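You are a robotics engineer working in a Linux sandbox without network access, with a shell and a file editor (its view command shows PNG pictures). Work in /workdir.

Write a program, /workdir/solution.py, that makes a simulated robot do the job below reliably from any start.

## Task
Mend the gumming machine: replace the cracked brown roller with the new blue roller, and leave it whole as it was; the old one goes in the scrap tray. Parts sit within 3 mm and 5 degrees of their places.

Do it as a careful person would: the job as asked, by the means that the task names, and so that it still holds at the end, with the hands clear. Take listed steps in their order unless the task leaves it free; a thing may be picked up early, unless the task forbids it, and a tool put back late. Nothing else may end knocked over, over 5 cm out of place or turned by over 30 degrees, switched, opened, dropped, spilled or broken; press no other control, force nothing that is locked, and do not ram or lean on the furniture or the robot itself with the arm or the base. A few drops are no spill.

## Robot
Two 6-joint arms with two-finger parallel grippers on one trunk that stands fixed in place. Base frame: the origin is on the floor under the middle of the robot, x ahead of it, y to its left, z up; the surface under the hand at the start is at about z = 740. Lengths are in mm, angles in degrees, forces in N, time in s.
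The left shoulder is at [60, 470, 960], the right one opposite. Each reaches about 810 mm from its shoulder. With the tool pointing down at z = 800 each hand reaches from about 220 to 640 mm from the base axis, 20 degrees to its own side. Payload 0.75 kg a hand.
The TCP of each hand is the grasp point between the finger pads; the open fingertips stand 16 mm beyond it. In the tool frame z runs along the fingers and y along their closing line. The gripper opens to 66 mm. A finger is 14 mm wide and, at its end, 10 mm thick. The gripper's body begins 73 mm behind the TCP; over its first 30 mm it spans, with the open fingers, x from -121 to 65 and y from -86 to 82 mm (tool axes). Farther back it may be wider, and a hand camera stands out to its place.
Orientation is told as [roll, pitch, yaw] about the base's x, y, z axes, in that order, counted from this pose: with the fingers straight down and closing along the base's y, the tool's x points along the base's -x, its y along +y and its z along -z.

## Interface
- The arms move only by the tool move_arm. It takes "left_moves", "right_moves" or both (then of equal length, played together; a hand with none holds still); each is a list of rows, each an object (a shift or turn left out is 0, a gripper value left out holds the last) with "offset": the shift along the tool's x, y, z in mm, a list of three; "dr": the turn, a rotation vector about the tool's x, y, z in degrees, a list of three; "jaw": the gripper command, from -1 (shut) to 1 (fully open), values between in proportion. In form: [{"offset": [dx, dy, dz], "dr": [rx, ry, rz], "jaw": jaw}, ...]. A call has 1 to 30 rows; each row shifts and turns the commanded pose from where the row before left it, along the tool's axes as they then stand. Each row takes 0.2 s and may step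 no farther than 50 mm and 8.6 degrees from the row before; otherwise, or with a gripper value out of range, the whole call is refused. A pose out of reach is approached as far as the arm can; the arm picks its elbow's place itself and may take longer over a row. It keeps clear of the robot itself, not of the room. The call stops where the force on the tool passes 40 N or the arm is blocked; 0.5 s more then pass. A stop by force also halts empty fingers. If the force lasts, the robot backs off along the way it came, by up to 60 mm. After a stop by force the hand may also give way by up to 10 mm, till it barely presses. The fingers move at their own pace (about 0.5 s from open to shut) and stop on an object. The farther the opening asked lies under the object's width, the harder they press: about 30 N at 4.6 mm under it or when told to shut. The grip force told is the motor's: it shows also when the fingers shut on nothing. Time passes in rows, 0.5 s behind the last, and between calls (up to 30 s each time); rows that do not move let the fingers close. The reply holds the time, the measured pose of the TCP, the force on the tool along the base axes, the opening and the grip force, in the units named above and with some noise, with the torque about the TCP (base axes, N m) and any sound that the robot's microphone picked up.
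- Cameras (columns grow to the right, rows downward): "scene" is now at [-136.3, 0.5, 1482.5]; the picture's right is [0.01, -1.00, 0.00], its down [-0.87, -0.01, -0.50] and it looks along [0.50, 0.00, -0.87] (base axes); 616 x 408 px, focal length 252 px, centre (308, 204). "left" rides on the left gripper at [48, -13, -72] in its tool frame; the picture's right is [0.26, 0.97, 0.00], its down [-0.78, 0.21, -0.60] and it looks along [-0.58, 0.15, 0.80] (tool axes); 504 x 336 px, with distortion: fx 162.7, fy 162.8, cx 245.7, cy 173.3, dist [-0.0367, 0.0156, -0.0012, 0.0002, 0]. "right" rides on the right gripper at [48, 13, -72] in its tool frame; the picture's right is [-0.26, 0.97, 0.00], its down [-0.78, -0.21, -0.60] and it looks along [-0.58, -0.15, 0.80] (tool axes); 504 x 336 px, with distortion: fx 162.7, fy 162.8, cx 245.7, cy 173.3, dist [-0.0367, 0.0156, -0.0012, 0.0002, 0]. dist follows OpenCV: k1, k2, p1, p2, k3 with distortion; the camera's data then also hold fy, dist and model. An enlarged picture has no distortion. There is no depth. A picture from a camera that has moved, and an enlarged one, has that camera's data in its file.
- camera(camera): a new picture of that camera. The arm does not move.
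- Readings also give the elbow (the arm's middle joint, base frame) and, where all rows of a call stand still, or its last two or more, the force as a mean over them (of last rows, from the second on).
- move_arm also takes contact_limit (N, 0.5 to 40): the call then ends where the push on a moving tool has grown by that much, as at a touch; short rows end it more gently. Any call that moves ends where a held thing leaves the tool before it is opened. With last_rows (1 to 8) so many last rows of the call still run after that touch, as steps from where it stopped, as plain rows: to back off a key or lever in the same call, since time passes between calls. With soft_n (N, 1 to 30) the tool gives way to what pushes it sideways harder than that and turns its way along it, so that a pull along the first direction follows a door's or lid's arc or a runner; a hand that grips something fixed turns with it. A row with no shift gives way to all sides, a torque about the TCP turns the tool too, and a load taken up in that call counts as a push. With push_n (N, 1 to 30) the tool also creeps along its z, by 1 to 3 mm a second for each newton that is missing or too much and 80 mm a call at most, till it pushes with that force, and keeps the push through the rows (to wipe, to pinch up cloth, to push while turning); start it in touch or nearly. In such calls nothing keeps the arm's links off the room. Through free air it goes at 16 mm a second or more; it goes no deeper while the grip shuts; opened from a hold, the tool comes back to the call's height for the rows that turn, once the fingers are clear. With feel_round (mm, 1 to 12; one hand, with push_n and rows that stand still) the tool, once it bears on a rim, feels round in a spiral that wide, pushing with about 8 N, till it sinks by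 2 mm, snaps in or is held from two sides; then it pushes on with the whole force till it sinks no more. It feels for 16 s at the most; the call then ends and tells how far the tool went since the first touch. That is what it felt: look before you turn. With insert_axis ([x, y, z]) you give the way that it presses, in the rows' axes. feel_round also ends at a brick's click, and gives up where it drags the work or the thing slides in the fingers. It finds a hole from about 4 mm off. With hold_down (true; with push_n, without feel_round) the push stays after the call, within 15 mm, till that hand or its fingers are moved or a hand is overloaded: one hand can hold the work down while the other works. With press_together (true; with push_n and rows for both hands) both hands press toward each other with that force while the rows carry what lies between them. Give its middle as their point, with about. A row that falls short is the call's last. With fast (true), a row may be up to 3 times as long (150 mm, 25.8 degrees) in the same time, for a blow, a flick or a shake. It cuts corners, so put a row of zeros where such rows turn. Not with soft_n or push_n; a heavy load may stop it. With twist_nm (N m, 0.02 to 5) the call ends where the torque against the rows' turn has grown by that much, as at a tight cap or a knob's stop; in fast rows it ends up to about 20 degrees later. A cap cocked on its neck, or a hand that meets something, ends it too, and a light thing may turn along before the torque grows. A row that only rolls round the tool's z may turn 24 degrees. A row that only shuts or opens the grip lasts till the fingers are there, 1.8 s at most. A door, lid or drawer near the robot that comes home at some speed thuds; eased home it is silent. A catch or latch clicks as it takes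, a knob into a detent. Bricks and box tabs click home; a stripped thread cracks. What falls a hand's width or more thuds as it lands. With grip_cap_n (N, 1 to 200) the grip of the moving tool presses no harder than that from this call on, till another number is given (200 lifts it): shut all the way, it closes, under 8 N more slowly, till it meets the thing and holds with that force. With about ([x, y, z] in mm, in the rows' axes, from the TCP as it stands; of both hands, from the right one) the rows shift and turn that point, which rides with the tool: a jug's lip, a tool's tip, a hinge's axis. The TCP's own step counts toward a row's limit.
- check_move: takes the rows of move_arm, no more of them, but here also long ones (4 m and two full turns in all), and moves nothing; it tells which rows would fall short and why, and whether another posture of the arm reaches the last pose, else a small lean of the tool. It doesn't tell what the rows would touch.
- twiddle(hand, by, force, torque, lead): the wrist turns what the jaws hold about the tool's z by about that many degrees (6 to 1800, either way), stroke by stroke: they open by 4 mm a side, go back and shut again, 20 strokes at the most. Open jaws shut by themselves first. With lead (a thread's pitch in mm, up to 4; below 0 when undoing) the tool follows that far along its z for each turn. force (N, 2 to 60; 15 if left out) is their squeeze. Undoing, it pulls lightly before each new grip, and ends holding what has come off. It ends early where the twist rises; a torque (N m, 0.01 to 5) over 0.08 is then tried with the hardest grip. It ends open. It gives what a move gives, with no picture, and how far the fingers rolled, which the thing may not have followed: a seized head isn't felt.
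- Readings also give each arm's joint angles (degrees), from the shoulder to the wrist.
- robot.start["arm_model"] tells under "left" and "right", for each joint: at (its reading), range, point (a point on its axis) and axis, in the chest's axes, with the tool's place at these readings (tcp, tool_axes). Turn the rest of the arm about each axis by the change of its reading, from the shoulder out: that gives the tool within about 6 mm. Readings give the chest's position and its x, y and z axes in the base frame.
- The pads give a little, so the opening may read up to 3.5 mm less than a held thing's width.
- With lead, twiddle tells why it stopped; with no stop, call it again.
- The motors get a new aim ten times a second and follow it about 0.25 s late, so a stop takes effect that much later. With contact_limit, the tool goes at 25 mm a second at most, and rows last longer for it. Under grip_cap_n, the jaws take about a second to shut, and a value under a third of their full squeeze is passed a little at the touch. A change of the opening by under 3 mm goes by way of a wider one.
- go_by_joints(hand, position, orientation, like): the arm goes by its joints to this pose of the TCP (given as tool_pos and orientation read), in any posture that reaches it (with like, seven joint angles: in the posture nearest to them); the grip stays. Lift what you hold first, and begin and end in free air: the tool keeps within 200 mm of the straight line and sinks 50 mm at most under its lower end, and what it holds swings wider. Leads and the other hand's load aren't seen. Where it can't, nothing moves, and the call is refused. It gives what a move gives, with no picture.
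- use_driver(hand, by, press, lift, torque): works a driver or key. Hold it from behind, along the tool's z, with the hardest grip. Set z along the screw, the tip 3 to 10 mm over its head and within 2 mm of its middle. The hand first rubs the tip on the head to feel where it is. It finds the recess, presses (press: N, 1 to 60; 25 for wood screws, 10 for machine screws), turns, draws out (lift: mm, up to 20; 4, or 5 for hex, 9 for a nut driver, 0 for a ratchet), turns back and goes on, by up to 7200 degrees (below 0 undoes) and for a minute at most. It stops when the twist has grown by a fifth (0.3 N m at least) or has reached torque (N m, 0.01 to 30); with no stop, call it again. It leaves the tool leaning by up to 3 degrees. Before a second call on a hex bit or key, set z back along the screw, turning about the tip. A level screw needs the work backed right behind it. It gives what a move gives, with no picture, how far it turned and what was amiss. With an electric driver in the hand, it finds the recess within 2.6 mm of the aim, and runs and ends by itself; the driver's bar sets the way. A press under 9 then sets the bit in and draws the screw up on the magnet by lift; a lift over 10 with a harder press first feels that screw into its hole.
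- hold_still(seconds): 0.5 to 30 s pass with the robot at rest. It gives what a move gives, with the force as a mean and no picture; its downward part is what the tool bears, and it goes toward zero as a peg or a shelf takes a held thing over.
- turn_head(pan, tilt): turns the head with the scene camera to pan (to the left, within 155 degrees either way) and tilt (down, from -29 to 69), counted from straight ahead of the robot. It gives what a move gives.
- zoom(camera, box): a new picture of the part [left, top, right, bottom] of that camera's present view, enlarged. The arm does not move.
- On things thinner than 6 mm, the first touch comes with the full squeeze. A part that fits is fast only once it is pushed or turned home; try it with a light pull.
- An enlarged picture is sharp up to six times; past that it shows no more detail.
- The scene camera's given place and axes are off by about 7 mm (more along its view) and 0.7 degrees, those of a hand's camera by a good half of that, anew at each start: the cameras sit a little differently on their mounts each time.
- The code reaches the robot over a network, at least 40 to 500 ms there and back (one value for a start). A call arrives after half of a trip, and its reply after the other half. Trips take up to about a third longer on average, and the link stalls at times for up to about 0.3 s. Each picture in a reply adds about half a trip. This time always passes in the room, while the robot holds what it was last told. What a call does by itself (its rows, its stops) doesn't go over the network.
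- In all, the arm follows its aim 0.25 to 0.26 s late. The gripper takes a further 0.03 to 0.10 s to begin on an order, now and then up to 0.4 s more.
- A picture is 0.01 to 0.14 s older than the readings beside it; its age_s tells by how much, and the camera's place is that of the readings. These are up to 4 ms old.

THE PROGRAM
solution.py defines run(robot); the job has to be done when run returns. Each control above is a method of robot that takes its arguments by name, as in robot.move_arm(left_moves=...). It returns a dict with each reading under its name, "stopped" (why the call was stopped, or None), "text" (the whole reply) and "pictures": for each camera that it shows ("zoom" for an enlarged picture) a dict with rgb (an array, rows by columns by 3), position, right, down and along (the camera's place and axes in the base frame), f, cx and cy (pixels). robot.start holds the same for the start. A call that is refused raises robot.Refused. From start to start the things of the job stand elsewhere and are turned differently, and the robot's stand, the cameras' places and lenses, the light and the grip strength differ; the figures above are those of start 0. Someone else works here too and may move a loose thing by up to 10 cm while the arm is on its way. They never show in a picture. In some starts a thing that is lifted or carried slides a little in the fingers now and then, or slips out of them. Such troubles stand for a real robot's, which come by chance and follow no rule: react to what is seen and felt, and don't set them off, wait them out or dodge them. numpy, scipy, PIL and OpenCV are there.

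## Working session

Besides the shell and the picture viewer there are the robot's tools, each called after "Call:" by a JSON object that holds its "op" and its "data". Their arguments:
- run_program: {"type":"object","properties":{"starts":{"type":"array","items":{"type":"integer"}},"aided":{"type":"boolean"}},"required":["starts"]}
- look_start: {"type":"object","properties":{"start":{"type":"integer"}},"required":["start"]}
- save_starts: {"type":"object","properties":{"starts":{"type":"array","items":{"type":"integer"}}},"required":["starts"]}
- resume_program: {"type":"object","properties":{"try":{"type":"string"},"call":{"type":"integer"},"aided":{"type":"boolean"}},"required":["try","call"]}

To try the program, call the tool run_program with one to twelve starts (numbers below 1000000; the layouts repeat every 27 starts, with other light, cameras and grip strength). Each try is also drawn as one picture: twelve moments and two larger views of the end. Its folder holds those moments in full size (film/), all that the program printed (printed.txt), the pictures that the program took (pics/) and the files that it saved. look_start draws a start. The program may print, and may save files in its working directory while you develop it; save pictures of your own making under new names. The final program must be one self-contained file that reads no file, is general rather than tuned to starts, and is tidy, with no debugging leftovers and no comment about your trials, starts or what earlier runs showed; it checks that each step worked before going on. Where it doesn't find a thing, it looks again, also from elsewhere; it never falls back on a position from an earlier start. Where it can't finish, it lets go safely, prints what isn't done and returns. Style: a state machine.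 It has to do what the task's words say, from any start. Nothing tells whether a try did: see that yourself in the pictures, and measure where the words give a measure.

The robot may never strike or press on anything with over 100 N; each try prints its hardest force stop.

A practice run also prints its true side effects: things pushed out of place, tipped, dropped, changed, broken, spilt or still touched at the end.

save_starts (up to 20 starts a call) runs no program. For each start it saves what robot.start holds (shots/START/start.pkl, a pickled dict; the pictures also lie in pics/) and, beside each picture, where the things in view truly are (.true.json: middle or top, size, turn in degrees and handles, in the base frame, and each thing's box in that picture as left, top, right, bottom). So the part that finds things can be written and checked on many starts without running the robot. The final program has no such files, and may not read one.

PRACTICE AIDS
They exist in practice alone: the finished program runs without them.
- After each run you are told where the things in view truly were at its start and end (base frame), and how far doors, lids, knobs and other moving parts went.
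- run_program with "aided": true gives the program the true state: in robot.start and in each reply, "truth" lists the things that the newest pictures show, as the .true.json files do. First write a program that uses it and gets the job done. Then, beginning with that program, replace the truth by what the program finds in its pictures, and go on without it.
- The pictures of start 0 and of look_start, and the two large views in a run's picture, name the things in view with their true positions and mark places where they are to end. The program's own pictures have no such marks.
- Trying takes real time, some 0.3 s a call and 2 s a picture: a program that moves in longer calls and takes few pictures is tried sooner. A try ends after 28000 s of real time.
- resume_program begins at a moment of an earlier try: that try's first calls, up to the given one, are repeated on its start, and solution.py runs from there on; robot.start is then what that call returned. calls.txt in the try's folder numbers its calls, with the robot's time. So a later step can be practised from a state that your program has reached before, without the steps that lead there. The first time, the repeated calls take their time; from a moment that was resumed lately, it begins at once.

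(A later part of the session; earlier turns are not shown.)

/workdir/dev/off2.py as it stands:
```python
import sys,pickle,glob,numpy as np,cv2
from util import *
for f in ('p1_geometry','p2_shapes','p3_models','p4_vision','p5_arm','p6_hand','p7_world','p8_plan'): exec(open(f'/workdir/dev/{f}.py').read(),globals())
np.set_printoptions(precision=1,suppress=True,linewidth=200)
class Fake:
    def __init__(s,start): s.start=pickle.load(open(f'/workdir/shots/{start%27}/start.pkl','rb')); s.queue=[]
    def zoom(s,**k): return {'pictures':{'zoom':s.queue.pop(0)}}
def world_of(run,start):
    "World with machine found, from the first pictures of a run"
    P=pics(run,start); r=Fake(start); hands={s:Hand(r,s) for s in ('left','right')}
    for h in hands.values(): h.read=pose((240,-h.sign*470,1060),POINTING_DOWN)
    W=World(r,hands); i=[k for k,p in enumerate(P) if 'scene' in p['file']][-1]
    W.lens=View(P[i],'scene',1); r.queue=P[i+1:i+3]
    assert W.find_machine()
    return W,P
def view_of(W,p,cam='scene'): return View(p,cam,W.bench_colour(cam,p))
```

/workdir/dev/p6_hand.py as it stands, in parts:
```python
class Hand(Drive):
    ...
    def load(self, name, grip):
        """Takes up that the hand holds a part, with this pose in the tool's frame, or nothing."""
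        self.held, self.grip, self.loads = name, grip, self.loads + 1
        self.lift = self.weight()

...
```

```bash
cd /workdir/dev; awk '$1>=480 && $1<=585' ../runs/028_start163/log.txt | sed 's/ \+/ /g' | sed 's/ x \[.*\] err/ err/' | cut -c1-150 | grep -v "tray\|rest sc\|pose\|cap sc" | head -120
```

```text
480 nudge [ -0.6 0.3 142. ] miss [-0.6 0.2 0.2 0.5 0. 0.1] lift 0.5 op 16.6
481 nudge [ -0.6 0.4 142.1] miss [-0.6 0.3 0.3 0.5 0. 0.1] lift 0.5 op 16.6
482 nudge [ -0.6 0.4 142.1] miss [-0.6 0.3 0.3 0.5 0. 0.1] lift 0.5 op 16.6
483 nudge [ -0.6 0.3 142.3] miss [-0.6 0.2 0.5 0.5 0. 0.1] lift 0.5 op 16.6
484 nudge [ 0.9 -0.7 140.6] miss [ 0.8 -0.8 -1.3 0.2 -0.4 0.1] lift 0.5 op 16.6
486 fit [157, 158] pipe sc 0.85 mac0.87/380 ste0.83/109 blu0.91/70 pip0.80/225 res0.85/25 bra0.00/4 err[ 0.1 -0.2 -0.4 0.1] 2.3s
486 INSERT ('pipe', 'left')
487 creep [ -0. 0.2 139.6] miss [-0.1 0.2 2.1 0.5 -0.4 0.1] lift 0.5 op 16.6
488 creep [ 0. 0.8 136.3] miss [-0.1 0.7 -0.2 0.4 -0.6 0.2] lift -0.2 op 16.6
489 creep [ -0.2 0.5 134.9] miss [-0.3 0.5 0.9 -0.2 -0.8 0.1] lift 0.3 op 16.6
490 creep [ 0.3 -1.2 132.6] miss [ 0.2 -1.2 3.7 -0.7 -1. 0.3] lift 0.5 op 16.6
491 creep [ -0.1 -0.7 128.6] miss [-0.2 -0.7 2. -0.5 -0.8 0.1] lift -0.7 op 16.6
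492 creep [ -0.4 -0.4 125.7] miss [-0.5 -0.4 3.1 -0.4 -0.7 0.1] lift -0.8 op 16.6
493 creep [ -0.2 -0.4 125.7] miss [-0.3 -0.3 5.6 -0.4 -0.7 0.1] lift -1.8 op 16.6
494 creep [ -0.2 -0.5 125.7] miss [-0.3 -0.4 5.6 -0.5 -0.7 0.1] lift -3.8 op 16.6
495 creep [ -0.1 -0.5 125.7] miss [-0.2 -0.4 5.6 -0.5 -0.7 0.1] lift -5.8 op 16.6
496 creep [ -0.1 1.3 130.6] miss [-0.1 1.2 -0.9 0.2 -0.4 0.2] lift 0.5 op 16.6
497 creep [ -0.1 1.4 134.7] miss [-0.2 1.4 -1.8 0.4 -0.3 0.2] lift 0.6 op 16.6
498 creep [ -0.3 1. 139.1] miss [-0.3 1. -1.5 0.4 -0.1 0.2] lift 1.1 op 16.6
499 creep [ -0.3 0.9 142. ] miss [-0.3 0.8 -2.9 0.5 0. 0.1] lift 1.3 op 16.6
500 creep [ -0.4 0.8 144.9] miss [-0.3 0.7 0. 0.6 0.1 0. ] lift 2.2 op 16.6
502 fit [159, 160] pipe sc 0.84 mac0.85/397 ste0.82/109 blu0.90/70 pip0.84/223 res0.88/25 bra0.00/4 err[ 1. 0.2 -0.3 -0.1] tilt 6/6 2.2s
502 ALIGN ('pipe', 'left')
504 nudge [ 0.3 0.2 145.8] miss [ 0.2 0.2 3.7 -0.3 -0.2 0.1] lift 0.5 op 16.6
505 nudge [ -1.4 2. 141.5] miss [-1.4 2. -0.5 0.1 0.1 0.1] lift 0.5 op 16.6
506 nudge [ -1. 1.4 142.3] miss [-1.1 1.4 0.3 -0.1 -0.1 0.2] lift 0.5 op 16.6
507 nudge [ -0.1 0.6 142.5] miss [-0.2 0.6 0.5 -0.3 -0.4 0.2] lift 0.5 op 16.6
508 nudge [ -0.2 0.8 143.1] miss [-0.3 0.8 1.1 -0.3 -0.4 0.1] lift 0.5 op 16.6
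509 nudge [ 0.2 -0.1 143.7] miss [ 0.1 -0.1 1.6 -0.4 -0.5 0.1] lift 0.5 op 16.6
511 fit [161, 162] pipe sc 0.84 mac0.84/387 ste0.80/110 blu0.91/69 pip0.83/235 res0.88/25 bra0.00/4 err[ 0.7 0.5 -0.4 0.2] tilt 0/1 2.4s
512 nudge [ 0.5 -0. 144. ] miss [ 0.4 0. 1.9 -0.6 -0.6 0.1] lift 0.5 op 16.6
513 nudge [ 1.1 -0.7 141. ] miss [ 0.9 -0.7 -1.2 -0.8 -0.8 0.1] lift 0.5 op 16.6
514 nudge [ -0.1 0.2 141.4] miss [-0.2 0.2 -0.7 -0.5 -0.5 0.1] lift 0.5 op 16.6
515 nudge [ 0.1 -0.2 140.4] miss [ 0. -0.2 -1.7 -0.6 -0.7 0. ] lift 0.5 op 16.6
516 nudge [ -0.1 -0.1 140.3] miss [-0.2 -0.1 -1.8 -0.6 -0.6 0. ] lift 0.5 op 16.6
517 nudge [ -0.1 -0.2 142.3] miss [-0.2 -0.2 0.2 -0.5 -0.5 0. ] lift 0.5 op 16.6
519 fit [163, 164] pipe sc 0.83 mac0.82/387 ste0.82/110 blu0.90/69 pip0.82/234 res0.85/25 bra0.00/4 err[ 1.2 0.2 -0.9 0.1] tilt 0/1 2.3s
520 nudge [ -0.1 -0.2 143.2] miss [-0.2 -0.2 1.2 -0.4 -0.6 0. ] lift 0.5 op 16.6
521 nudge [ -0.2 -0.4 142.2] miss [-0.3 -0.4 0.2 -0.4 -0.6 0. ] lift 0.5 op 16.6
522 nudge [ -0.4 -0.4 142. ] miss [-0.5 -0.4 -0. -0.4 -0.6 0. ] lift 0.5 op 16.6
523 nudge [ 0.9 -0. 141. ] miss [ 0.8 -0. -1. -0.3 -0.9 -0.1] lift 0.5 op 16.6
524 nudge [ 0.8 -0.5 144.7] miss [ 0.7 -0.5 2.7 -0.2 -0.9 -0.1] lift 0.5 op 16.6
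525 nudge [ 1. -0.8 143. ] miss [ 0.9 -0.8 1. -0.4 -1. -0.1] lift 0.5 op 16.6
527 fit [165, 166] pipe sc 0.84 mac0.86/383 ste0.82/110 blu0.90/70 pip0.82/230 res0.85/25 bra0.04/4 err[ 0.3 0.5 -0.4 -0. ] 2.7s
528 nudge [ -0.8 -0.3 142.2] miss [-0.9 -0.4 0.4 0.2 -1. -0.2] lift 0.5 op 16.6
529 nudge [ -0.9 -0.3 142.1] miss [-1. -0.4 0.3 0.2 -1. -0.2] lift 0.5 op 16.6
530 nudge [ -1. -0.3 142. ] miss [-1.1 -0.4 0.2 0.3 -0.9 -0.2] lift 0.5 op 16.6
531 nudge [ -1.3 0. 142. ] miss [-1.4 -0.1 0.2 0.4 -0.9 0.2] lift 0.5 op 16.6
532 nudge [ 0.3 0.1 141.9] miss [ 0.1 0. 0.2 0.5 -1.2 0.1] lift 0.5 op 16.6
533 nudge [ -0.1 0.4 141.7] miss [-0.2 0.3 -0. 0.7 -1.1 0.1] lift 0.5 op 16.6
535 fit [167, 168] pipe sc 0.82 mac0.82/388 ste0.82/109 blu0.90/70 pip0.81/233 res0.88/25 bra0.00/4 err[ 0.3 0. -0.7 0.1] tilt 1/1 2.6s
535 INSERT ('pipe', 'left')
536 creep [ -2.4 -3.7 140.5] miss [-2.4 -3.7 2. -0.4 -0.5 -0.4] lift 0.5 op 16.6
537 creep [ -1.4 -2.8 135.7] miss [-1.4 -2.8 -1.9 -0.6 -0.4 -0.7] lift -0.2 op 16.6
538 creep [ -0.5 -1.8 132.6] miss [-0.5 -1.8 -1.4 -0.3 -0.8 -0.1] lift 1.0 op 16.6
539 creep [ -0.4 -1.1 130.5] miss [-0.4 -1.2 4. -0.2 -0.8 -0. ] lift 0.5 op 16.6
540 creep [ -0.2 -0.9 125.6] miss [-0.2 -0.9 1.2 -0.4 -1.2 -0.1] lift -0.8 op 16.6
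541 creep [ -0.1 -1. 125.6] miss [-0.2 -1. 5.6 -0.4 -1.3 -0.1] lift -0.5 op 16.6
542 creep [ 0.1 -1. 125.6] miss [ 0. -1. 5.6 -0.4 -1.3 -0.1] lift -2.4 op 16.6
543 creep [ 0.2 -0.9 125.4] miss [ 0.1 -1. 5.5 -0.4 -1.4 -0.1] lift -4.4 op 16.6
544 creep [ -0.5 0.4 129.7] miss [-0.5 0.2 -1.5 0.2 -1.1 -0.2] lift 0.5 op 16.6
545 creep [ -0.4 0. 133.6] miss [-0.4 -0.1 -2. 0.2 -1.1 -0.2] lift 0.9 op 16.6
546 creep [ 0.1 -0.3 137.6] miss [-0.1 -0.4 -1.9 0.2 -1.2 0.2] lift 1.3 op 16.6
547 creep [ -0.4 -0.5 144.7] miss [-0.5 -0.5 1.2 0.2 -1. 0.1] lift 1.6 op 16.6
549 fit [169, 170] pipe sc 0.85 mac0.85/399 ste0.82/110 blu0.91/70 pip0.85/225 res0.88/25 bra0.00/4 err[ 1.1 -0.3 0. -0.1] tilt 6/7 2.6s
549 ALIGN ('pipe', 'left')
551 nudge [ 1.2 -1.7 144.4] miss [ 1.6 -2.4 2.6 -0.4 -0.8 0.2] lift 0.5 op 16.6
552 nudge [ 0.6 -1.8 142.8] miss [ 1. -2.5 1. -0.1 -0.4 -0.4] lift 0.5 op 16.6
553 nudge [ -0.7 -0.3 137.6] miss [-0.2 -1.1 -4.1 0.4 -0.1 -0.2] lift 0.5 op 16.6
554 nudge [ 0.2 -2. 139.5] miss [ 0.6 -2.7 -2.2 0.2 -0.4 -0.2] lift 0.5 op 16.6
555 nudge [ 0. -2.3 135. ] miss [ 0.5 -3. -6.7 0.3 -0.3 -0.1] lift 0.5 op 16.6
556 nudge [ 0.1 -2.5 130.1] miss [ 0.7 -3.1 -11.8 -0.3 0.4 -0.2] lift 0.5 op 16.6
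558 fit [171, 172] pipe sc 0.84 mac0.85/409 ste0.81/108 blu0.90/68 pip0.80/225 res0.88/25 bra0.00/4 err[ 0.7 0.1 -0. 0.1] tilt 4/5 2.4s
560 nudge [ -4.1 3.6 145.4] miss [ 3.2 -4.7 5.6 -1.6 -2.3 -0.7] lift 0.5 op 16.5
561 nudge [ -4.7 3.8 144.9] miss [ 2.6 -4.5 5.1 -1.6 -2.3 -0.8] lift 0.5 op 16.6
562 nudge [ -5.4 4. 145.3] miss [ 2. -4.3 5.6 -1.7 -2.7 -1.2] lift 0.5 op 16.6
563 nudge [ -5.7 3.3 142.5] miss [ 1.6 -5. 2.8 -1.2 -1.9 -0.6] lift 0.5 op 16.8
564 nudge [ -7.8 2.7 136.6] miss [-0.4 -5.6 -3.1 -1. -1.4 -0.9] lift 0.5 op 17.4
565 nudge [ -7. 3.4 141.5] miss [ 0.3 -4.9 1.8 -1. -1.4 -0.6] lift 0.5 op 17.4
567 fit [173, 174] pipe sc 0.75 mac0.85/399 ste0.75/114 blu0.88/70 pip0.52/203 res0.77/25 bra0.00/4 err[ 1.5 0.4 -0.9 3.3] tilt 5/10 2.2s
569 nudge [-13.5 4.6 139.8] miss [ 0.8 -12. 1.7 -2.6 -1.7 -1.6] lift 0.5 op 17.9
570 nudge [-14.7 5.2 138. ] miss [ -0.3 -11.4 -0.1 -2.5 -1.3 -1.7] lift 0.5 op 18.3
571 nudge [-14.6 5.6 137.5] miss [ -0.2 -11. -0.6 -2.4 -1.3 -1.6] lift 0.5 op 18.3
572 nudge [-14.3 6. 137.5] miss [ 0.1 -10.6 -0.5 -2.3 -1.4 -1.6] lift 0.5 op 18.1
573 nudge [-12.6 7.7 143.7] miss [ 1.7 -8.9 5.6 -2.5 -1.6 -1.1] lift 0.5 op 17.9
574 nudge [-13. 7.7 143.2] miss [ 1.3 -8.9 5.3 -2.1 -1.9 -1.3] lift 0.5 op 17.9
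576 fit [175, 176] pipe sc 0.70 mac0.81/416 ste0.66/105 blu0.76/81 pip0.50/212 res0.56/25 bra0.00/5 err[ 2.5 0.6 -2. 6.8] tilt 3/10 2.3s
577 RECOVER ('pipe', 'left')
579 creep [ -8.4 15.8 170. ] miss [ 1. 4.8 3.9 0.1 -0.3 0.4] lift 0.5 op 17.3
580 creep [ -9.4 18.3 173.7] miss [ 0.2 7.3 -2.1 0.3 -0.2 0.4] lift -1.3 op 17.7
581 creep [ -9. 18.9 175. ] miss [ 0.6 7.9 -4.5 0.9 0.3 0.5] lift 0.1 op 17.7
582 creep [ -9.3 19.5 175.7] miss [ 0.4 8.4 -5.2 0.8 0. 0.2] lift 1.7 op 17.7
583 creep [-15.7 26.5 182.6] miss [-6.2 15.2 1.6 3. 1.5 1.7] lift 3.6 op 16.7
584 creep [-17.3 25.1 182.5] miss [-7.8 13.9 -1.1 2.7 2.7 2.1] lift 1.6 op 16.6
585 creep [-15.1 27.6 179. ] miss [-5.4 16.3 -4.4 3. 2. 1.8] lift 1.8 op 16.6
```

```bash
cd /workdir/dev; for r in 027_start140 027_start142 028_start154 026_start121 026_start135; do echo == $r; python - $r <<'PY'
import sys,re
L=[re.sub(' +',' ',l.rstrip()) for l in open('/workdir/runs/'+sys.argv[1]+'/log.txt')]
idx=[i for i,l in enumerate(L) if "INSERT ('pipe'" in l]
for i in idx[:-1]:
    for l in L[i-2:i+14]:
        if 'ALIGN' in l: break
        print(re.sub(r' x \[.*\] err',' err',l)[:140])
    print()
PY
done | head -130
```

```text
== 027_start140
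425 nudge [ -0.4 0. 141.3] miss [-0.4 0. -0.7 0.4 -0.3 -0. ] lift 0.5 op 16.7
427 fit [150, 151] pipe sc 0.76 mac0.84/406 blu0.65/74 pip0.79/230 ste0.52/113 bra0.00/4 err[ 0.5 0.5 0.4 -0. ] tilt 0/6 2.4s
427 INSERT ('pipe', 'right')
428 creep [ 0.1 -1.1 138.6] miss [ 0. -1.1 0.9 0. -0.2 -0.1] lift 0.5 op 16.7
429 creep [ 0.4 -0.1 136.1] miss [ 0.4 -0.2 0.6 0.4 -0.3 -0.2] lift 0.2 op 16.7
430 creep [ 0.6 -1.2 135.3] miss [ 0.6 -1.3 1.3 0.3 -0.2 -0.2] lift 0.2 op 16.7
431 creep [ 0.6 -1.2 135.2] miss [ 0.6 -1.3 1.3 0.5 -0. -0.2] lift -0.2 op 16.7
432 creep [ 0.9 -0.9 134.9] miss [ 0.9 -1. 1. 0.6 -0.1 -0.1] lift -0.5 op 16.7
433 creep [ 0.7 -0.3 131.8] miss [ 0.7 -0.5 2.9 0.7 0.1 -0.1] lift 0.5 op 16.7
434 creep [ 0.7 -0.8 128.3] miss [ 0.8 -0.9 2.6 0.6 0.2 -0.1] lift -0.4 op 16.7
435 creep [ 0.7 -0.7 127.7] miss [ 0.8 -0.8 5.5 0.6 0.3 -0. ] lift -1.2 op 16.7
436 creep [ 0.7 -0.5 126.9] miss [ 0.7 -0.6 5.3 0.6 0.4 -0. ] lift -3.1 op 16.7
437 creep [ 0.7 -0.3 126.4] miss [ 0.8 -0.5 5.6 0.6 0.6 0.1] lift -4.9 op 16.4
438 creep [ 0.6 -0.7 126.7] miss [ 0.9 -0.6 -5.7 -0.2 1.4 0.3] lift 0.5 op 16.4
439 creep [ 1.2 0.2 135.7] miss [1.5 0.2 3.1 0.2 1.4 0.4] lift 2.5 op 16.4
440 creep [ 0.8 -0.1 144.6] miss [ 1.1 -0.1 3. 0.3 1.4 0.5] lift 0.3 op 16.4

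== 027_start142
437 nudge [ 0.4 0.6 141.9] miss [ 0.4 0.6 -0.2 0.2 -0.1 0.2] lift 0.5 op 16.5
439 fit [164, 165] pipe sc 0.83 ste0.91/110 res0.90/116 blu0.85/74 pip0.78/236 mac0.81/411 err[ 0.2 -0.1 0.7 0. ] tilt 0/9 2.7s
439 INSERT ('pipe', 'right')
440 creep [ 0.1 0.2 136.1] miss [ 0.1 0.3 -2.7 -0.1 0.2 -0. ] lift 0.5 op 16.5
441 creep [ 0.3 0.3 136. ] miss [ 0.3 0.4 2.1 -0.2 0.2 -0. ] lift 1.7 op 16.5
442 creep [ 0.8 0.7 135.4] miss [ 0.7 0.7 1.4 0.1 -0. -0.2] lift 1.0 op 16.5
443 creep [ 0.7 0.6 134.2] miss [ 0.6 0.6 0.2 0.1 -0. -0.2] lift 0.6 op 16.5
444 creep [ 0.7 0.8 131. ] miss [ 0.6 0.7 2.6 0.3 -0.2 -0.3] lift 0.5 op 16.5
445 creep [ 0.6 0.9 131. ] miss [ 0.6 0.8 6. 0.3 -0.2 -0.2] lift -0.3 op 16.5
446 creep [ 0.6 1. 130.7] miss [ 0.6 0.9 5.8 0.3 -0.1 -0.1] lift -2.5 op 16.5
447 creep [ 0.6 1. 129.9] miss [ 0.5 0.9 5. 0.6 -0.4 0. ] lift -4.6 op 16.5
448 creep [ 0.3 1.1 129.8] miss [ 0.3 1.2 -6.1 0.2 0.1 -0. ] lift 0.5 op 16.5
449 creep [ 0.6 -0. 133.5] miss [ 0.7 0.1 -2. -0.3 0.5 0. ] lift 2.7 op 16.5
450 creep [ 1.2 0.2 141.2] miss [ 1.2 0.2 1.6 0.1 -0. 0. ] lift 2.4 op 16.5
451 creep [ 0.4 0.6 145.2] miss [0.5 0.6 0.3 0. 0.4 0.1] lift 0.8 op 16.5
453 fit [166, 167] pipe sc 0.83 ste0.87/112 res0.90/116 blu0.86/73 pip0.81/236 mac0.81/412 err[-0.8 0.1 0.6 -0.1] tilt 0/9 2.8s

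459 nudge [ 0. 0.5 142.7] miss [0.2 0.5 0.9 0. 0.6 0.1] lift 0.5 op 16.5
461 fit [168, 169] pipe sc 0.84 ste0.89/110 res0.92/114 blu0.87/73 pip0.82/234 mac0.82/409 err[-0.3 -0.5 0.9 0.1] tilt 1/9 2.5s
461 INSERT ('pipe', 'right')
462 creep [ 0.2 0.9 140.4] miss [ 0.4 1. 0.7 -0.1 1. 0. ] lift 0.5 op 16.5
463 creep [ 0.7 1.2 139.4] miss [ 0.9 1.3 2.2 0. 0.8 -0. ] lift 0.4 op 16.5
464 creep [ 0.1 0.4 136.6] miss [ 0.2 0.5 0.4 -0.1 0.8 -0. ] lift -0.2 op 16.5
465 creep [ 0.4 0.3 135.5] miss [ 0.5 0.3 1.7 0. 0.7 -0. ] lift 0.1 op 16.5
466 creep [ 0.7 -0.2 133.9] miss [ 0.8 -0.2 -0. 0.1 0.8 -0.2] lift -0.4 op 16.5
467 creep [ 0.9 -0.3 130.2] miss [ 0.9 -0.3 2.4 0.4 0.6 -0.1] lift 0.5 op 16.5
468 creep [ 0.8 -0.2 129.9] miss [ 0.8 -0.2 5.7 0.6 0.4 -0.1] lift -0.2 op 16.5
469 creep [ 0.5 0. 129.8] miss [ 0.5 -0. 5.9 0.7 0.4 -0.1] lift -2.2 op 16.5
470 creep [ 0.5 0.1 129.3] miss [ 0.5 0.1 5.5 0.6 0.5 -0. ] lift -4.3 op 16.5
471 creep [ 0.3 0.1 129.1] miss [ 0.4 0.2 -5.9 0.1 1. 0. ] lift 0.5 op 16.5
472 creep [ 0.2 0. 129.4] miss [ 0.4 0.1 -5.5 0. 1.1 0.1] lift 2.7 op 16.5
473 creep [ 0.3 -0.2 129.8] miss [ 0.5 -0.1 -5.4 0. 1.1 0.1] lift 4.7 op 16.5
474 creep [ 1.9 1.9 149. ] miss [ 1.9 1.8 12.9 1.3 0.2 0.1] lift 6.7 op 16.5

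== 028_start154
439 nudge [ -0.4 -0. 140.5] miss [-0.3 -0. -1.5 -0.1 0.2 -0. ] lift 0.5 op 16.4
441 fit [207, 208] pipe sc 0.82 ste0.86/104 pip0.83/214 blu0.76/67 res0.68/21 mac0.83/375 bra0.00/3 err[0.6 0. 0.6 0.1] tilt 0/176 2.6s
441 INSERT ('pipe', 'right')
442 creep [ 0.6 0.9 138.5] miss [ 0.5 0.8 0.9 0.5 -0.4 -0. ] lift 0.5 op 16.4
443 creep [ 0.9 1.6 137.7] miss [ 0.7 1.6 2.2 0.7 -0.6 -0.2] lift 0.3 op 16.4
444 creep [ 0.5 1.1 136.5] miss [ 0.4 1.1 1.9 0.4 -0.4 -0.2] lift -0.5 op 16.4
445 creep [ 1.1 1.5 135.7] miss [ 0.9 1.5 1.8 0.6 -0.5 -0.3] lift -1.1 op 16.4
446 creep [ 1.2 1.2 133.7] miss [ 1. 1.2 -0.2 0.7 -0.7 -0.2] lift -1.7 op 16.4
447 creep [ 1.2 1.1 132.9] miss [ 1.1 1.1 5.3 0.6 -0.7 -0.2] lift 0.5 op 16.4
448 creep [ 1.3 1.3 132.4] miss [ 1.3 1.2 5.6 0.4 -0.4 -0.2] lift -1.3 op 16.4
449 creep [ 1.4 1.2 131.5] miss [ 1.4 1.2 5.2 0.3 -0.3 -0.2] lift -3.3 op 16.4
450 creep [ 1.6 1.2 130.7] miss [ 1.5 1.2 5.3 0.6 -0.6 -0.1] lift -5.1 op 16.4
451 creep [ 0.1 3.3 139.4] miss [0.1 3.2 2.7 0.1 0.1 0.2] lift 0.5 op 16.4
452 creep [ 0.3 0.8 143.5] miss [ 0.3 0.9 -1.5 -0.6 -0.1 -0.1] lift -0.8 op 16.4
453 creep [ 0.6 1.3 147.1] miss [ 0.7 1.4 2.1 -0.5 -0.1 -0.1] lift 0.1 op 16.4
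455 fit [209, 210] pipe sc 0.82 ste0.82/103 pip0.84/228 blu0.75/67 res0.64/26 mac0.83/387 bra0.01/3 err[-0.4 -0. 0.3 -0.3] tilt 4/174 2.7s

== 026_start121
476 nudge [ 0.2 -0.6 141.9] miss [ 0.2 -0.6 -0.1 0.1 -0.1 -0.1] lift 0.5 op 16.5
478 fit [203, 204] pipe sc 0.84 pip0.80/184 blu0.84/69 res0.91/111 mac0.83/345 ste0.90/103 bra0.03/5 err[-0.3 0.1 0.4 -0.2] tilt 0/1 2.5s
478 INSERT ('pipe', 'right')
479 creep [ 1. -0.1 141.7] miss [ 1. -0.2 2.4 0.1 -0.2 0.1] lift 0.5 op 16.5
480 creep [ -0.1 0.8 138.5] miss [-0. 0.7 -0.3 0.2 0.2 0.1] lift -0.3 op 16.5
481 creep [ -0. 0.9 138.3] miss [0. 0.8 3. 0.2 0.2 0.2] lift 0.3 op 16.5
482 creep [ 0.1 0.9 138.2] miss [0.1 0.8 3. 0.2 0.2 0.2] lift -0.8 op 16.5
483 creep [ -0. 0.9 138.1] miss [0.1 0.9 3. 0.1 0.3 0.3] lift -1.8 op 16.5
484 creep [ 1.3 -0.2 143.3] miss [ 1.1 -0.2 -0.7 -0. -0.1 -0.4] lift 0.5 op 16.5
485 creep [ 0.2 -0.6 145.2] miss [ 0.2 -0.5 0.3 -0.1 0.2 0.1] lift 0.6 op 16.5
487 fit [205, 206] pipe sc 0.83 pip0.78/189 blu0.84/70 res0.90/111 mac0.82/348 ste0.89/103 bra0.04/5 err[ 0.1 0.1 -0. -0.1] tilt 0/1 2.4s

== 026_start135
494 nudge [ -0.5 -0.2 141.5] miss [-0.5 -0.2 -0.5 -0.2 0.2 -0.1] lift 0.5 op 16.6
496 fit [192, 193] pipe sc 0.80 blu0.83/67 res0.70/55 mac0.76/397 pip0.84/210 ste0.91/99 bra0.05/3 err[ 0.3 0. 0.3 -0.2] tilt 0/6 2.6s
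496 INSERT ('pipe', 'right')
497 creep [ -0.2 -0.8 137.4] miss [-0.1 -0.7 -0.8 -0.3 0.1 0. ] lift 0.5 op 16.6
498 creep [ 0.6 0. 135.5] miss [ 0.6 0. 1. -0.1 -0.2 -0. ] lift 1.0 op 16.6
499 creep [ 0.8 -0.6 132.7] miss [ 0.8 -0.6 -1.3 -0.1 -0.2 -0. ] lift 0.5 op 16.6
500 creep [ 1. -0.1 129.8] miss [ 0.9 -0.1 2.9 0.3 -0.3 -0.1] lift 0.5 op 16.6
501 creep [ 0.7 0. 127.1] miss [ 0.6 -0. 3.3 0.3 -0.4 -0.1] lift -0.4 op 16.6
502 creep [ 0.8 -0.2 125.9] miss [ 0.7 -0.3 4.8 0.3 -0.2 -0.1] lift -1.5 op 16.6
503 creep [ 0.9 -0.1 125.5] miss [ 0.8 -0.2 5.4 0.3 -0.1 -0.2] lift -3.2 op 16.6
504 creep [ 0.9 -0.1 125. ] miss [ 0.8 -0.2 4.9 0.3 -0. -0.1] lift -5.1 op 16.6
505 creep [ 0.3 -0.1 125.3] miss [ 0.4 -0.1 -5.6 -0. 0.6 0.1] lift 0.5 op 16.5
506 creep [ 0.5 -0.2 126.6] miss [ 0.7 -0.2 -4.8 -0.1 0.7 0.2] lift 2.5 op 16.5
507 creep [ 1.9 0.4 139.1] miss [ 1.9 0.3 6.4 0.2 0. -0. ] lift 4.1 op 16.5
508 creep [ 1.3 0.8 151.3] miss [1.5 0.7 6.2 0.3 0.3 0.3] lift -0.1 op 16.5
510 fit [194, 195] pipe sc 0.79 blu0.85/67 res0.68/60 mac0.76/405 pip0.81/211 ste0.91/100 bra0.02/4 err[0.2 0.5 0. 0.2] tilt 0/5 2.6s
```

```bash
cd /workdir/dev; python - <<'PY'
import pickle, numpy as np
np.set_printoptions(precision=1,suppress=True,linewidth=200)
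d=pickle.load(open('../runs/028_start163/log.pkl','rb'))
for i in list(range(484,489))+list(range(532,578)):
    n,kw,r=d['log'][i]
    if n!='move_arm': continue
    rows=kw['left_moves']
    print(i+1,len(rows),np.sum([x['offset'] for x in rows],0),np.sum([x['dr'] for x in rows],0), np.array(r['left_tool_pos']), np.array(r['left_orientation']), np.array(r['left_joint angles']), np.array(r['left_ft_force']), (r.get('stopped') or '')[:30])
PY
python - <<'PY'
import pickle,glob
s=pickle.load(open(glob.glob('/workdir/shots/*/start.pkl')[0],'rb'))
for j in s['arm_model']['left']['joints'] if 'joints' in s['arm_model']['left'] else s['arm_model']['left']: print(j)
PY
```

```text
487 2 [ 2.1 -1.6  5.7] [0.3 0.6 0.1] [451.8  53.2 885. ] [  1.3  -5.3 -92. ] [ 45.7  46.5   0.   51.1   3.   77.9 -46.8] [ 6.2 -6.4  0. ] 
488 2 [0.4 0.  2.3] [-0.2 -0.3 -0.1] [451.8  53.7 881.7] [  1.5  -5.4 -92. ] [ 45.7  46.3   0.   52.    3.   76.9 -46.8] [ 9.3 -8.9  1.5] 
489 2 [-0.7 -0.5  1.4] [-0.1 -0.5  0.3] [451.5  53.5 880.1] [  1.7  -6.  -92.1] [ 45.7  45.8   0.   53.3   3.2  75.5 -47.1] [ 8.8 -8.5  1.5] 
533 2 [-0.1  0.3  0. ] [0.1 0.  0.7] [451.9  52.6 887.8] [  1.6   1.6 -91.4] [ 47.6  51.9   0.   40.1  -2.3  88.  -43.8] [-10.1  10.3  -0.7] 
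536 2 [0.9 0.8 4. ] [ 1.3 -0.6 -0.2] [449.6  48.4 886.4] [  1.    0.5 -92. ] [ 47.6  52.    0.   40.3  -1.1  87.4 -44.4] [ 1.3 -3.8  2.2] 
537 2 [ 0.9 -0.3  2.5] [-0.1 -0.  -0.2] [450.6  49.3 881.5] [  1.    0.3 -92.3] [ 47.5  51.9   0.   41.4  -1.   86.3 -44.8] [ 7.3 -6.4  3. ] 
538 2 [-0.3  0.3  1.2] [-0.9  0.3 -0.4] [451.5  50.3 878.5] [  1.3   0.6 -91.7] [ 47.5  51.9   0.   42.   -1.4  85.6 -44.2] [ 6.8 -7.5  3. ] 
539 2 [ 0.3 -0.5 12.1] [0.5 0.6 0.2] [451.6  50.9 876.4] [  1.3   0.7 -91.7] [ 47.5  52.    0.   42.2  -1.5  85.4 -44.2] [ 0.9 -1.4  3.7] 
540 2 [ 0.5 -0.5  1. ] [-0.3 -0.4  0. ] [451.8  51.1 871.5] [  1.7   0.5 -91.8] [ 47.5  51.5   0.   44.   -1.6  83.6 -44.2] [ 4.8 -6.3  5.9] 
541 2 [ 0.3 -0.6  8.2] [0.2 0.3 0.1] [451.9  51.  871.5] [  1.8   0.5 -91.8] [ 47.5  51.5   0.   44.   -1.7  83.6 -44.2] [ 4.  -3.1 11.3] 
542 2 [ 0.7 -1.   4.7] [0.3 0.4 0. ] [452.1  51.  871.5] [  1.8   0.5 -91.8] [ 47.5  51.5   0.   44.   -1.7  83.5 -44.2] [-2.5  1.7 11.8] 
543 2 [ 0.2 -1.6  4.6] [ 0.6  0.2 -0. ] [452.2  51.  871.4] [  1.9   0.5 -91.8] [ 47.5  51.5   0.   44.1  -1.7  83.5 -44.2] [-3.4  2.5 12.8] 
544 2 [ -2.6   3.9 -28.2] [-1.6 -1.5 -0.1] [451.5  52.3 875.8] [  1.6   1.1 -91.8] [ 47.5  51.7   0.   42.8  -1.9  85.1 -44.2] [-7.2  7.8 -2.2] 
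545 2 [ 0.1  0.6 -5.2] [-0.1  0.2  0. ] [451.6  52.  879.7] [  1.6   1.1 -91.8] [ 47.5  51.8   0.   42.   -1.9  86.  -44.2] [-7.7  8.8 -3. ] 
546 2 [-0.2  0.3 -5. ] [-0.  -0.  -0.3] [452.   51.7 883.7] [  1.7   1.1 -91.4] [ 47.5  51.8   0.   41.2  -2.   86.7 -43.8] [-6.   7.5 -2.6] 
547 2 [-0.   0.4 -4.6] [-0.1  0.1  0.7] [451.6  51.6 890.8] [  1.5   1.1 -91.5] [ 47.5  51.8   0.   39.8  -1.9  88.2 -44. ] [-8.   8.8 -3.5] 
550 4 [ 1.1 -6.2 10. ] [ 1.6  7.2 -0.8] [450.8  52.6 883.2] [  0.8   7.9 -90.9] [ 48.9  61.1   0.   23.5  -6.  100.7 -43. ] [ 6.5 -5.6  2.3] 
551 2 [-2.7  4.5 -8.3] [-1.  -1.  -0.1] [453.2  50.  890.8] [  1.3   7.3 -90.6] [ 48.9  63.4   0.   17.3  -6.1 103.8 -43. ] [-4.9  6.7  0.1] 
552 2 [-0.1  0.1  1.3] [0.4 0.4 0.6] [452.6  49.9 889.2] [  0.9   7.6 -91.2] [ 48.9  64.5   0.   15.6  -6.  104.8 -43.6] [-1.5  2.7  0.1] 
553 2 [ 0.6 -0.5  2.3] [ 0.1  0.4 -0.6] [451.4  51.3 884.1] [  0.5   8.1 -91.1] [ 49.   64.3   0.   16.9  -6.1 104.4 -43.5] [-3.5  3.9 -0.9] 
554 2 [-0.9  1.2 -2. ] [-0.4 -0.4  0.1] [452.2  49.7 886. ] [  0.9   7.9 -91. ] [ 49.   65.4   0.   14.4  -6.1 105.4 -43.4] [ 2.2 -2.6  0.8] 
555 2 [-0.3 -0.2  1.1] [-0.1  0.2 -0. ] [452.1  49.4 881.5] [  0.8   8.  -91. ] [ 49.1  65.5   0.   15.1  -6.1 104.8 -43.3] [ 2.6 -2.7  1.1] 
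556 2 [1.5 1.5 3.2] [ 0.9 -0.5  0.2] [452.3  49.3 876.4] [  0.1   7.4 -91.1] [ 48.8  64.4   0.   18.2  -5.2 102.8 -43.3] [ 5.7 -7.1  0.5] 
559 3 [ 11.1 -12.8 -10.5] [-1.2  4.  -0.1] [445.9  53.5 884.1] [  2.   10.2 -92.1] [ 50.1  59.8   0.   26.2  -8.5 100.2 -43.3] [ 12.4 -11.9  -5.8] 
560 2 [-1.6  3.9 -0. ] [-0.8 -0.2 -0.5] [447.8  54.7 891.8] [  3.   10.6 -91.3] [ 50.2  59.9   0.   24.7  -9.4 101.4 -42.8] [ 1.8  2.2 -2.7] 
561 2 [ 1.3 -2.   2. ] [ 0.4  0.7 -0.1] [447.2  54.9 891.3] [  3.   10.6 -91.4] [ 50.2  59.5   0.   25.3  -9.5 101.1 -42.8] [ 16.8 -17.9   0.5] 
562 2 [ 1.  -0.3  0. ] [-0.2  0.2 -0.1] [446.6  55.1 891.8] [  3.4  10.5 -91.7] [ 50.4  58.3   0.   27.8  -9.6  99.5 -42.8] [ 17.5 -19.3   0.5] 
563 2 [-0.8  0.5 12.8] [1.8 0.7 0.1] [446.2  54.4 889. ] [  2.6  11.  -91.3] [ 50.3  60.8   0.   23.5  -9.4 102.3 -42.8] [-0.4  1.9 -0.6] 
564 2 [ 1.8 -0.3 -1.6] [-0.1  0.3 -0.1] [444.2  53.8 883.1] [  2.1  11.2 -91.7] [ 50.4  60.7   0.   24.8  -9.2 101.5 -42.8] [ 15.1 -18.9   1.8] 
565 2 [-0.3  0.8 -1.3] [ 0.  -0.4 -0. ] [444.9  54.5 888. ] [  2.1  11.2 -91.4] [ 50.3  61.2   0.   22.7  -9.1 103.  -42.9] [-1.5  2.8 -2.5] 
568 4 [ 10.3 -15.1  12.2] [1.3 6.2 0.3] [437.7  55.2 885.2] [  3.2  13.9 -92.6] [ 51.7  59.7   0.   26.7 -11.7 101.9 -42.9] [ 10.8 -10.7  -4.7] 
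569 2 [-0.2  8.2 -2.5] [-0.2 -0.8 -0.6] [438.4  55.7 886.4] [  2.5  14.2 -92. ] [ 51.5  62.3   0.   21.3 -11.6 105.4 -43. ] [ 5.2 -5.2 -2.9] 
570 2 [ 3.1  0.  -1.9] [ 0.4  0.  -0.6] [437.3  56.3 884.6] [  2.1  14.3 -92.2] [ 51.5  61.9   0.   22.6 -11.3 104.8 -43. ] [ 22.2 -27.4  -0.5] 
571 2 [1.7 0.7 0.5] [-0.1  0.3 -0.2] [437.4  56.7 884.1] [  2.1  14.4 -92.1] [ 51.5  61.8   0.   22.8 -11.4 104.8 -43. ] [ 22.7 -30.7  -2.2] 
572 2 [1.7 0.7 0.7] [ 0.1  0.3 -0.2] [437.7  57.1 884.2] [  2.2  14.5 -92.1] [ 51.5  61.8   0.   22.9 -11.5 104.8 -42.9] [ 17.8 -21.7  -3.2] 
573 2 [1.4 0.3 0.3] [ 0.4 -0.1 -0.2] [439.3  58.8 890.3] [  2.4  14.3 -91.5] [ 51.2  61.9   0.   21.4 -11.6 105.9 -42.9] [ 7.8 -9.  -1.6] 
574 2 [ 1.1 -1.  -0.6] [-0.7  0.9 -0.1] [438.9  58.8 890. ] [  2.7  14.7 -91.7] [ 51.4  61.6   0.   22.2 -12.  105.6 -42.9] [ 10.6 -14.3  -0.9] 
577 2 [ 8.1 -4.4 12.1] [ 2.5  1.5 -0.1] [442.9  61.2 896.4] [  3.8  13.7 -91.4] [ 51.   58.7   0.   26.6 -12.  102.6 -42.7] [ 8.8 -7.9 -0.5] stopped in row 2 (left hand): 
578 2 [15.1 -2.3  4.7] [ 2.   2.2 -1.9] [442.5  65.1 905.6] [  4.3  13.3 -91. ] [ 50.9  55.7   0.   30.5 -12.1 101.  -42.2] [ 22.8 -25.4   4.1] 
at
range
point
axis
slides
tcp
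tool_axes
```

```bash
cd /workdir/dev; cat off3.py off4.py; grep -h "pipe sc" ../runs/027_start142/log.txt | sed 's/ \+/ /g; s/ x \[.*\] err/ err/' | cut -c1-160
```

```text
exec(open('/workdir/dev/off2.py').read())
import copy
def load_run(run,s):
    D=pickle.load(open(f'/workdir/runs/{run:03d}_start{s}/log.pkl','rb'))
    fs=sorted(glob.glob(f'/workdir/runs/{run:03d}_start{s}/pics/*.png'),key=lambda f:int(f.split('/')[-1].split('_')[0]))
    def pic(k):
        f=fs[3+k]
        p={a:(np.array(v) if isinstance(v,list) else v) for a,v in json.load(open(f[:-4]+'.json')).items()}
        p['rgb']=np.array(Image.open(f).convert('RGB')); p['file']=f.split('/')[-1][:-4]; return p
    D['pic']=pic; D['s']=s; D['npics']=len(fs)-3
    return D
def restore(D,L):
    r=Fake(D['s']); hands={k:Hand(r,k) for k in ('left','right')}
    for k,h in hands.items():
        vars(h).update(copy.deepcopy(L['hands'][k])); last=h.sightings.pop()
        loads=h.loads; h.loads=last[1]; h.note(h.forward(last[0]),last[2],last[3]-np.diag([0.25]*3+[0.07]*3)**2); h.loads=loads
    W=World(r,hands); W.lens=View(D['pic'](0),'scene',1); W.scene_error=L['scene_error']; W.poses=dict(L['poses']); W.colour=dict(L['colour'])
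    r.queue=[D['pic'](k) for k in range(L['pic'],min(L['pic']+2,D['npics']))]
    return W
def last_fits():
    out=[]; init=Fit.__init__
    def f(self,*a,**k): init(self,*a,**k); out.append(self)
    Fit.__init__=f; return out
exec(open('/workdir/dev/off3.py').read())
import re
def state_at(run,s,n):
    "world as it was at the survey that ended at call n"
    D=load_run(run,s); L=[L for L in D['looks'] if L['n']<=n][-1]; W=restore(D,L)
    for h in W.hands.values(): h.read=pose((240,-h.sign*470,1060),POINTING_DOWN); h.held=None
    W.bench,W.clutter=D['maps'][0][1],D['maps'][0][2].astype(np.float32)
    M=W.poses['machine']
    for line in open(f'/workdir/runs/{run:03d}_start{s}/log.txt'):
        m=re.match(r'(\d+)   pose ([a-z ]+) \[(.*?)\] (\S+)',line)
        if m and int(m[1])==n: W.poses[m[2]]=flat(*apply(M,np.array(m[3].split(),float)),float(m[4]))
    Z_=[x for x in D['log'][:n] if x[0] in('zoom','camera')]; k=len(Z_)
    while Z_[k-1][1]['camera']!='scene' or Z_[k-1][1]['box'][2]-Z_[k-1][1]['box'][0]<300: k-=1
    D['k']=k-1; D['wide']=view_of(W,D['pic'](k-1)); return D,W
def show_map(W,H=None):
    H=np.maximum(W.clutter,height_map(W.poses.items())) if H is None else H
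    im=np.zeros(H.shape+(3,),np.uint8); im[W.bench>0]=(90,80,60); im[H>0]=(60,160,60); im[W.clutter>0]=(200,60,60); im[W.clutter>30]=(np.array([1,.6,.6])*(100+W.clutter[W.clutter>30,None]*.57)).astype(np.uint8)
    return cv2.resize(im[::-1,::-1],None,fx=1.2,fy=1.2,interpolation=cv2.INTER_NEAREST)
120 fit [44] pipe sc 0.74 res0.45/19 bro0.53/7 pip0.77/72 mac0.93/44 err[-0.6 1.2 -0.6 0.5] tilt 0/1 1.0s
137 fit [53] pipe sc 0.89 pip0.90/168 err[-0.5 0.3 0. 0.3] 0.4s
168 fit [66] pipe sc 0.78 pip0.81/61 err[-1.4 0.1 0. 0.4] 0.1s
190 fit [73] pipe sc 0.79 pip0.82/61 err[-1.3 0.2 0. 0.4] 0.4s
235 fit [84] pipe sc 0.78 pip0.80/61 err[-1.5 0.2 0. 0.4] 0.1s
256 fit [94] pipe sc 0.77 pip0.80/61 err[-1.3 0.2 0. 0.4] 0.4s
264 fit [103] pipe sc 0.80 pip0.83/59 err[-1.3 0.2 0. 0.4] 0.1s
266 fit [110] pipe sc 0.80 pip0.82/61 err[-1.4 0.2 0. 0.4] 0.3s
275 fit [119] pipe sc 0.80 pip0.82/59 err[-1.3 0.2 0. 0.4] 0.1s
342 fit [130] pipe sc 0.78 pip0.80/61 err[-1.4 0.2 0. 0.4] 0.5s
352 fit [141] pipe sc 0.77 pip0.80/61 err[-1.4 0.2 0. 0.4] 0.1s
412 fit [152] pipe sc 0.78 pip0.80/61 err[-1.5 0.1 0. 0.4] 0.4s
416 fit [156] pipe sc 0.81 ste0.00/6 res0.76/72 blu0.87/15 pip0.93/75 mac0.83/47 err[-0.4 -0.1 -0.5 0.3] 1.0s
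418 fit [157] pipe sc 0.84 res0.72/64 pip0.93/81 blu0.58/5 mac0.91/41 err[-0.2 -0.4 -0.6 0.3] 1.0s
434 fit [162, 163] pipe sc 0.82 ste0.89/114 res0.87/121 blu0.86/75 pip0.78/240 mac0.80/429 err[-0.7 -0.2 0.6 -0.2] tilt 0/9 2.7s
439 fit [164, 165] pipe sc 0.83 ste0.91/110 res0.90/116 blu0.85/74 pip0.78/236 mac0.81/411 err[ 0.2 -0.1 0.7 0. ] tilt 0/9 2.7s
453 fit [166, 167] pipe sc 0.83 ste0.87/112 res0.90/116 blu0.86/73 pip0.81/236 mac0.81/412 err[-0.8 0.1 0.6 -0.1] tilt 0/9 2.8s
461 fit [168, 169] pipe sc 0.84 ste0.89/110 res0.92/114 blu0.87/73 pip0.82/234 mac0.82/409 err[-0.3 -0.5 0.9 0.1] tilt 1/9 2.5s
476 fit [170, 171] pipe sc 0.84 ste0.87/114 res0.90/118 blu0.83/74 pip0.82/225 mac0.82/407 bra0.00/3 err[-0.2 -0.2 0.8 -0.1] tilt 1/7 3.1s
485 fit [172, 173] pipe sc 0.85 ste0.90/111 res0.91/116 blu0.88/73 pip0.82/229 mac0.83/407 err[-0.5 0.2 0.6 0. ] tilt 0/7 2.9s
508 fit [174] pipe sc 0.72 pip0.73/149 err[-0. 0.2 -0.1 0. ] 0.1s
508 fit [175] pipe sc 0.72 pip0.73/149 err[ 0. 0.3 -0.2 0. ] 0.4s
```

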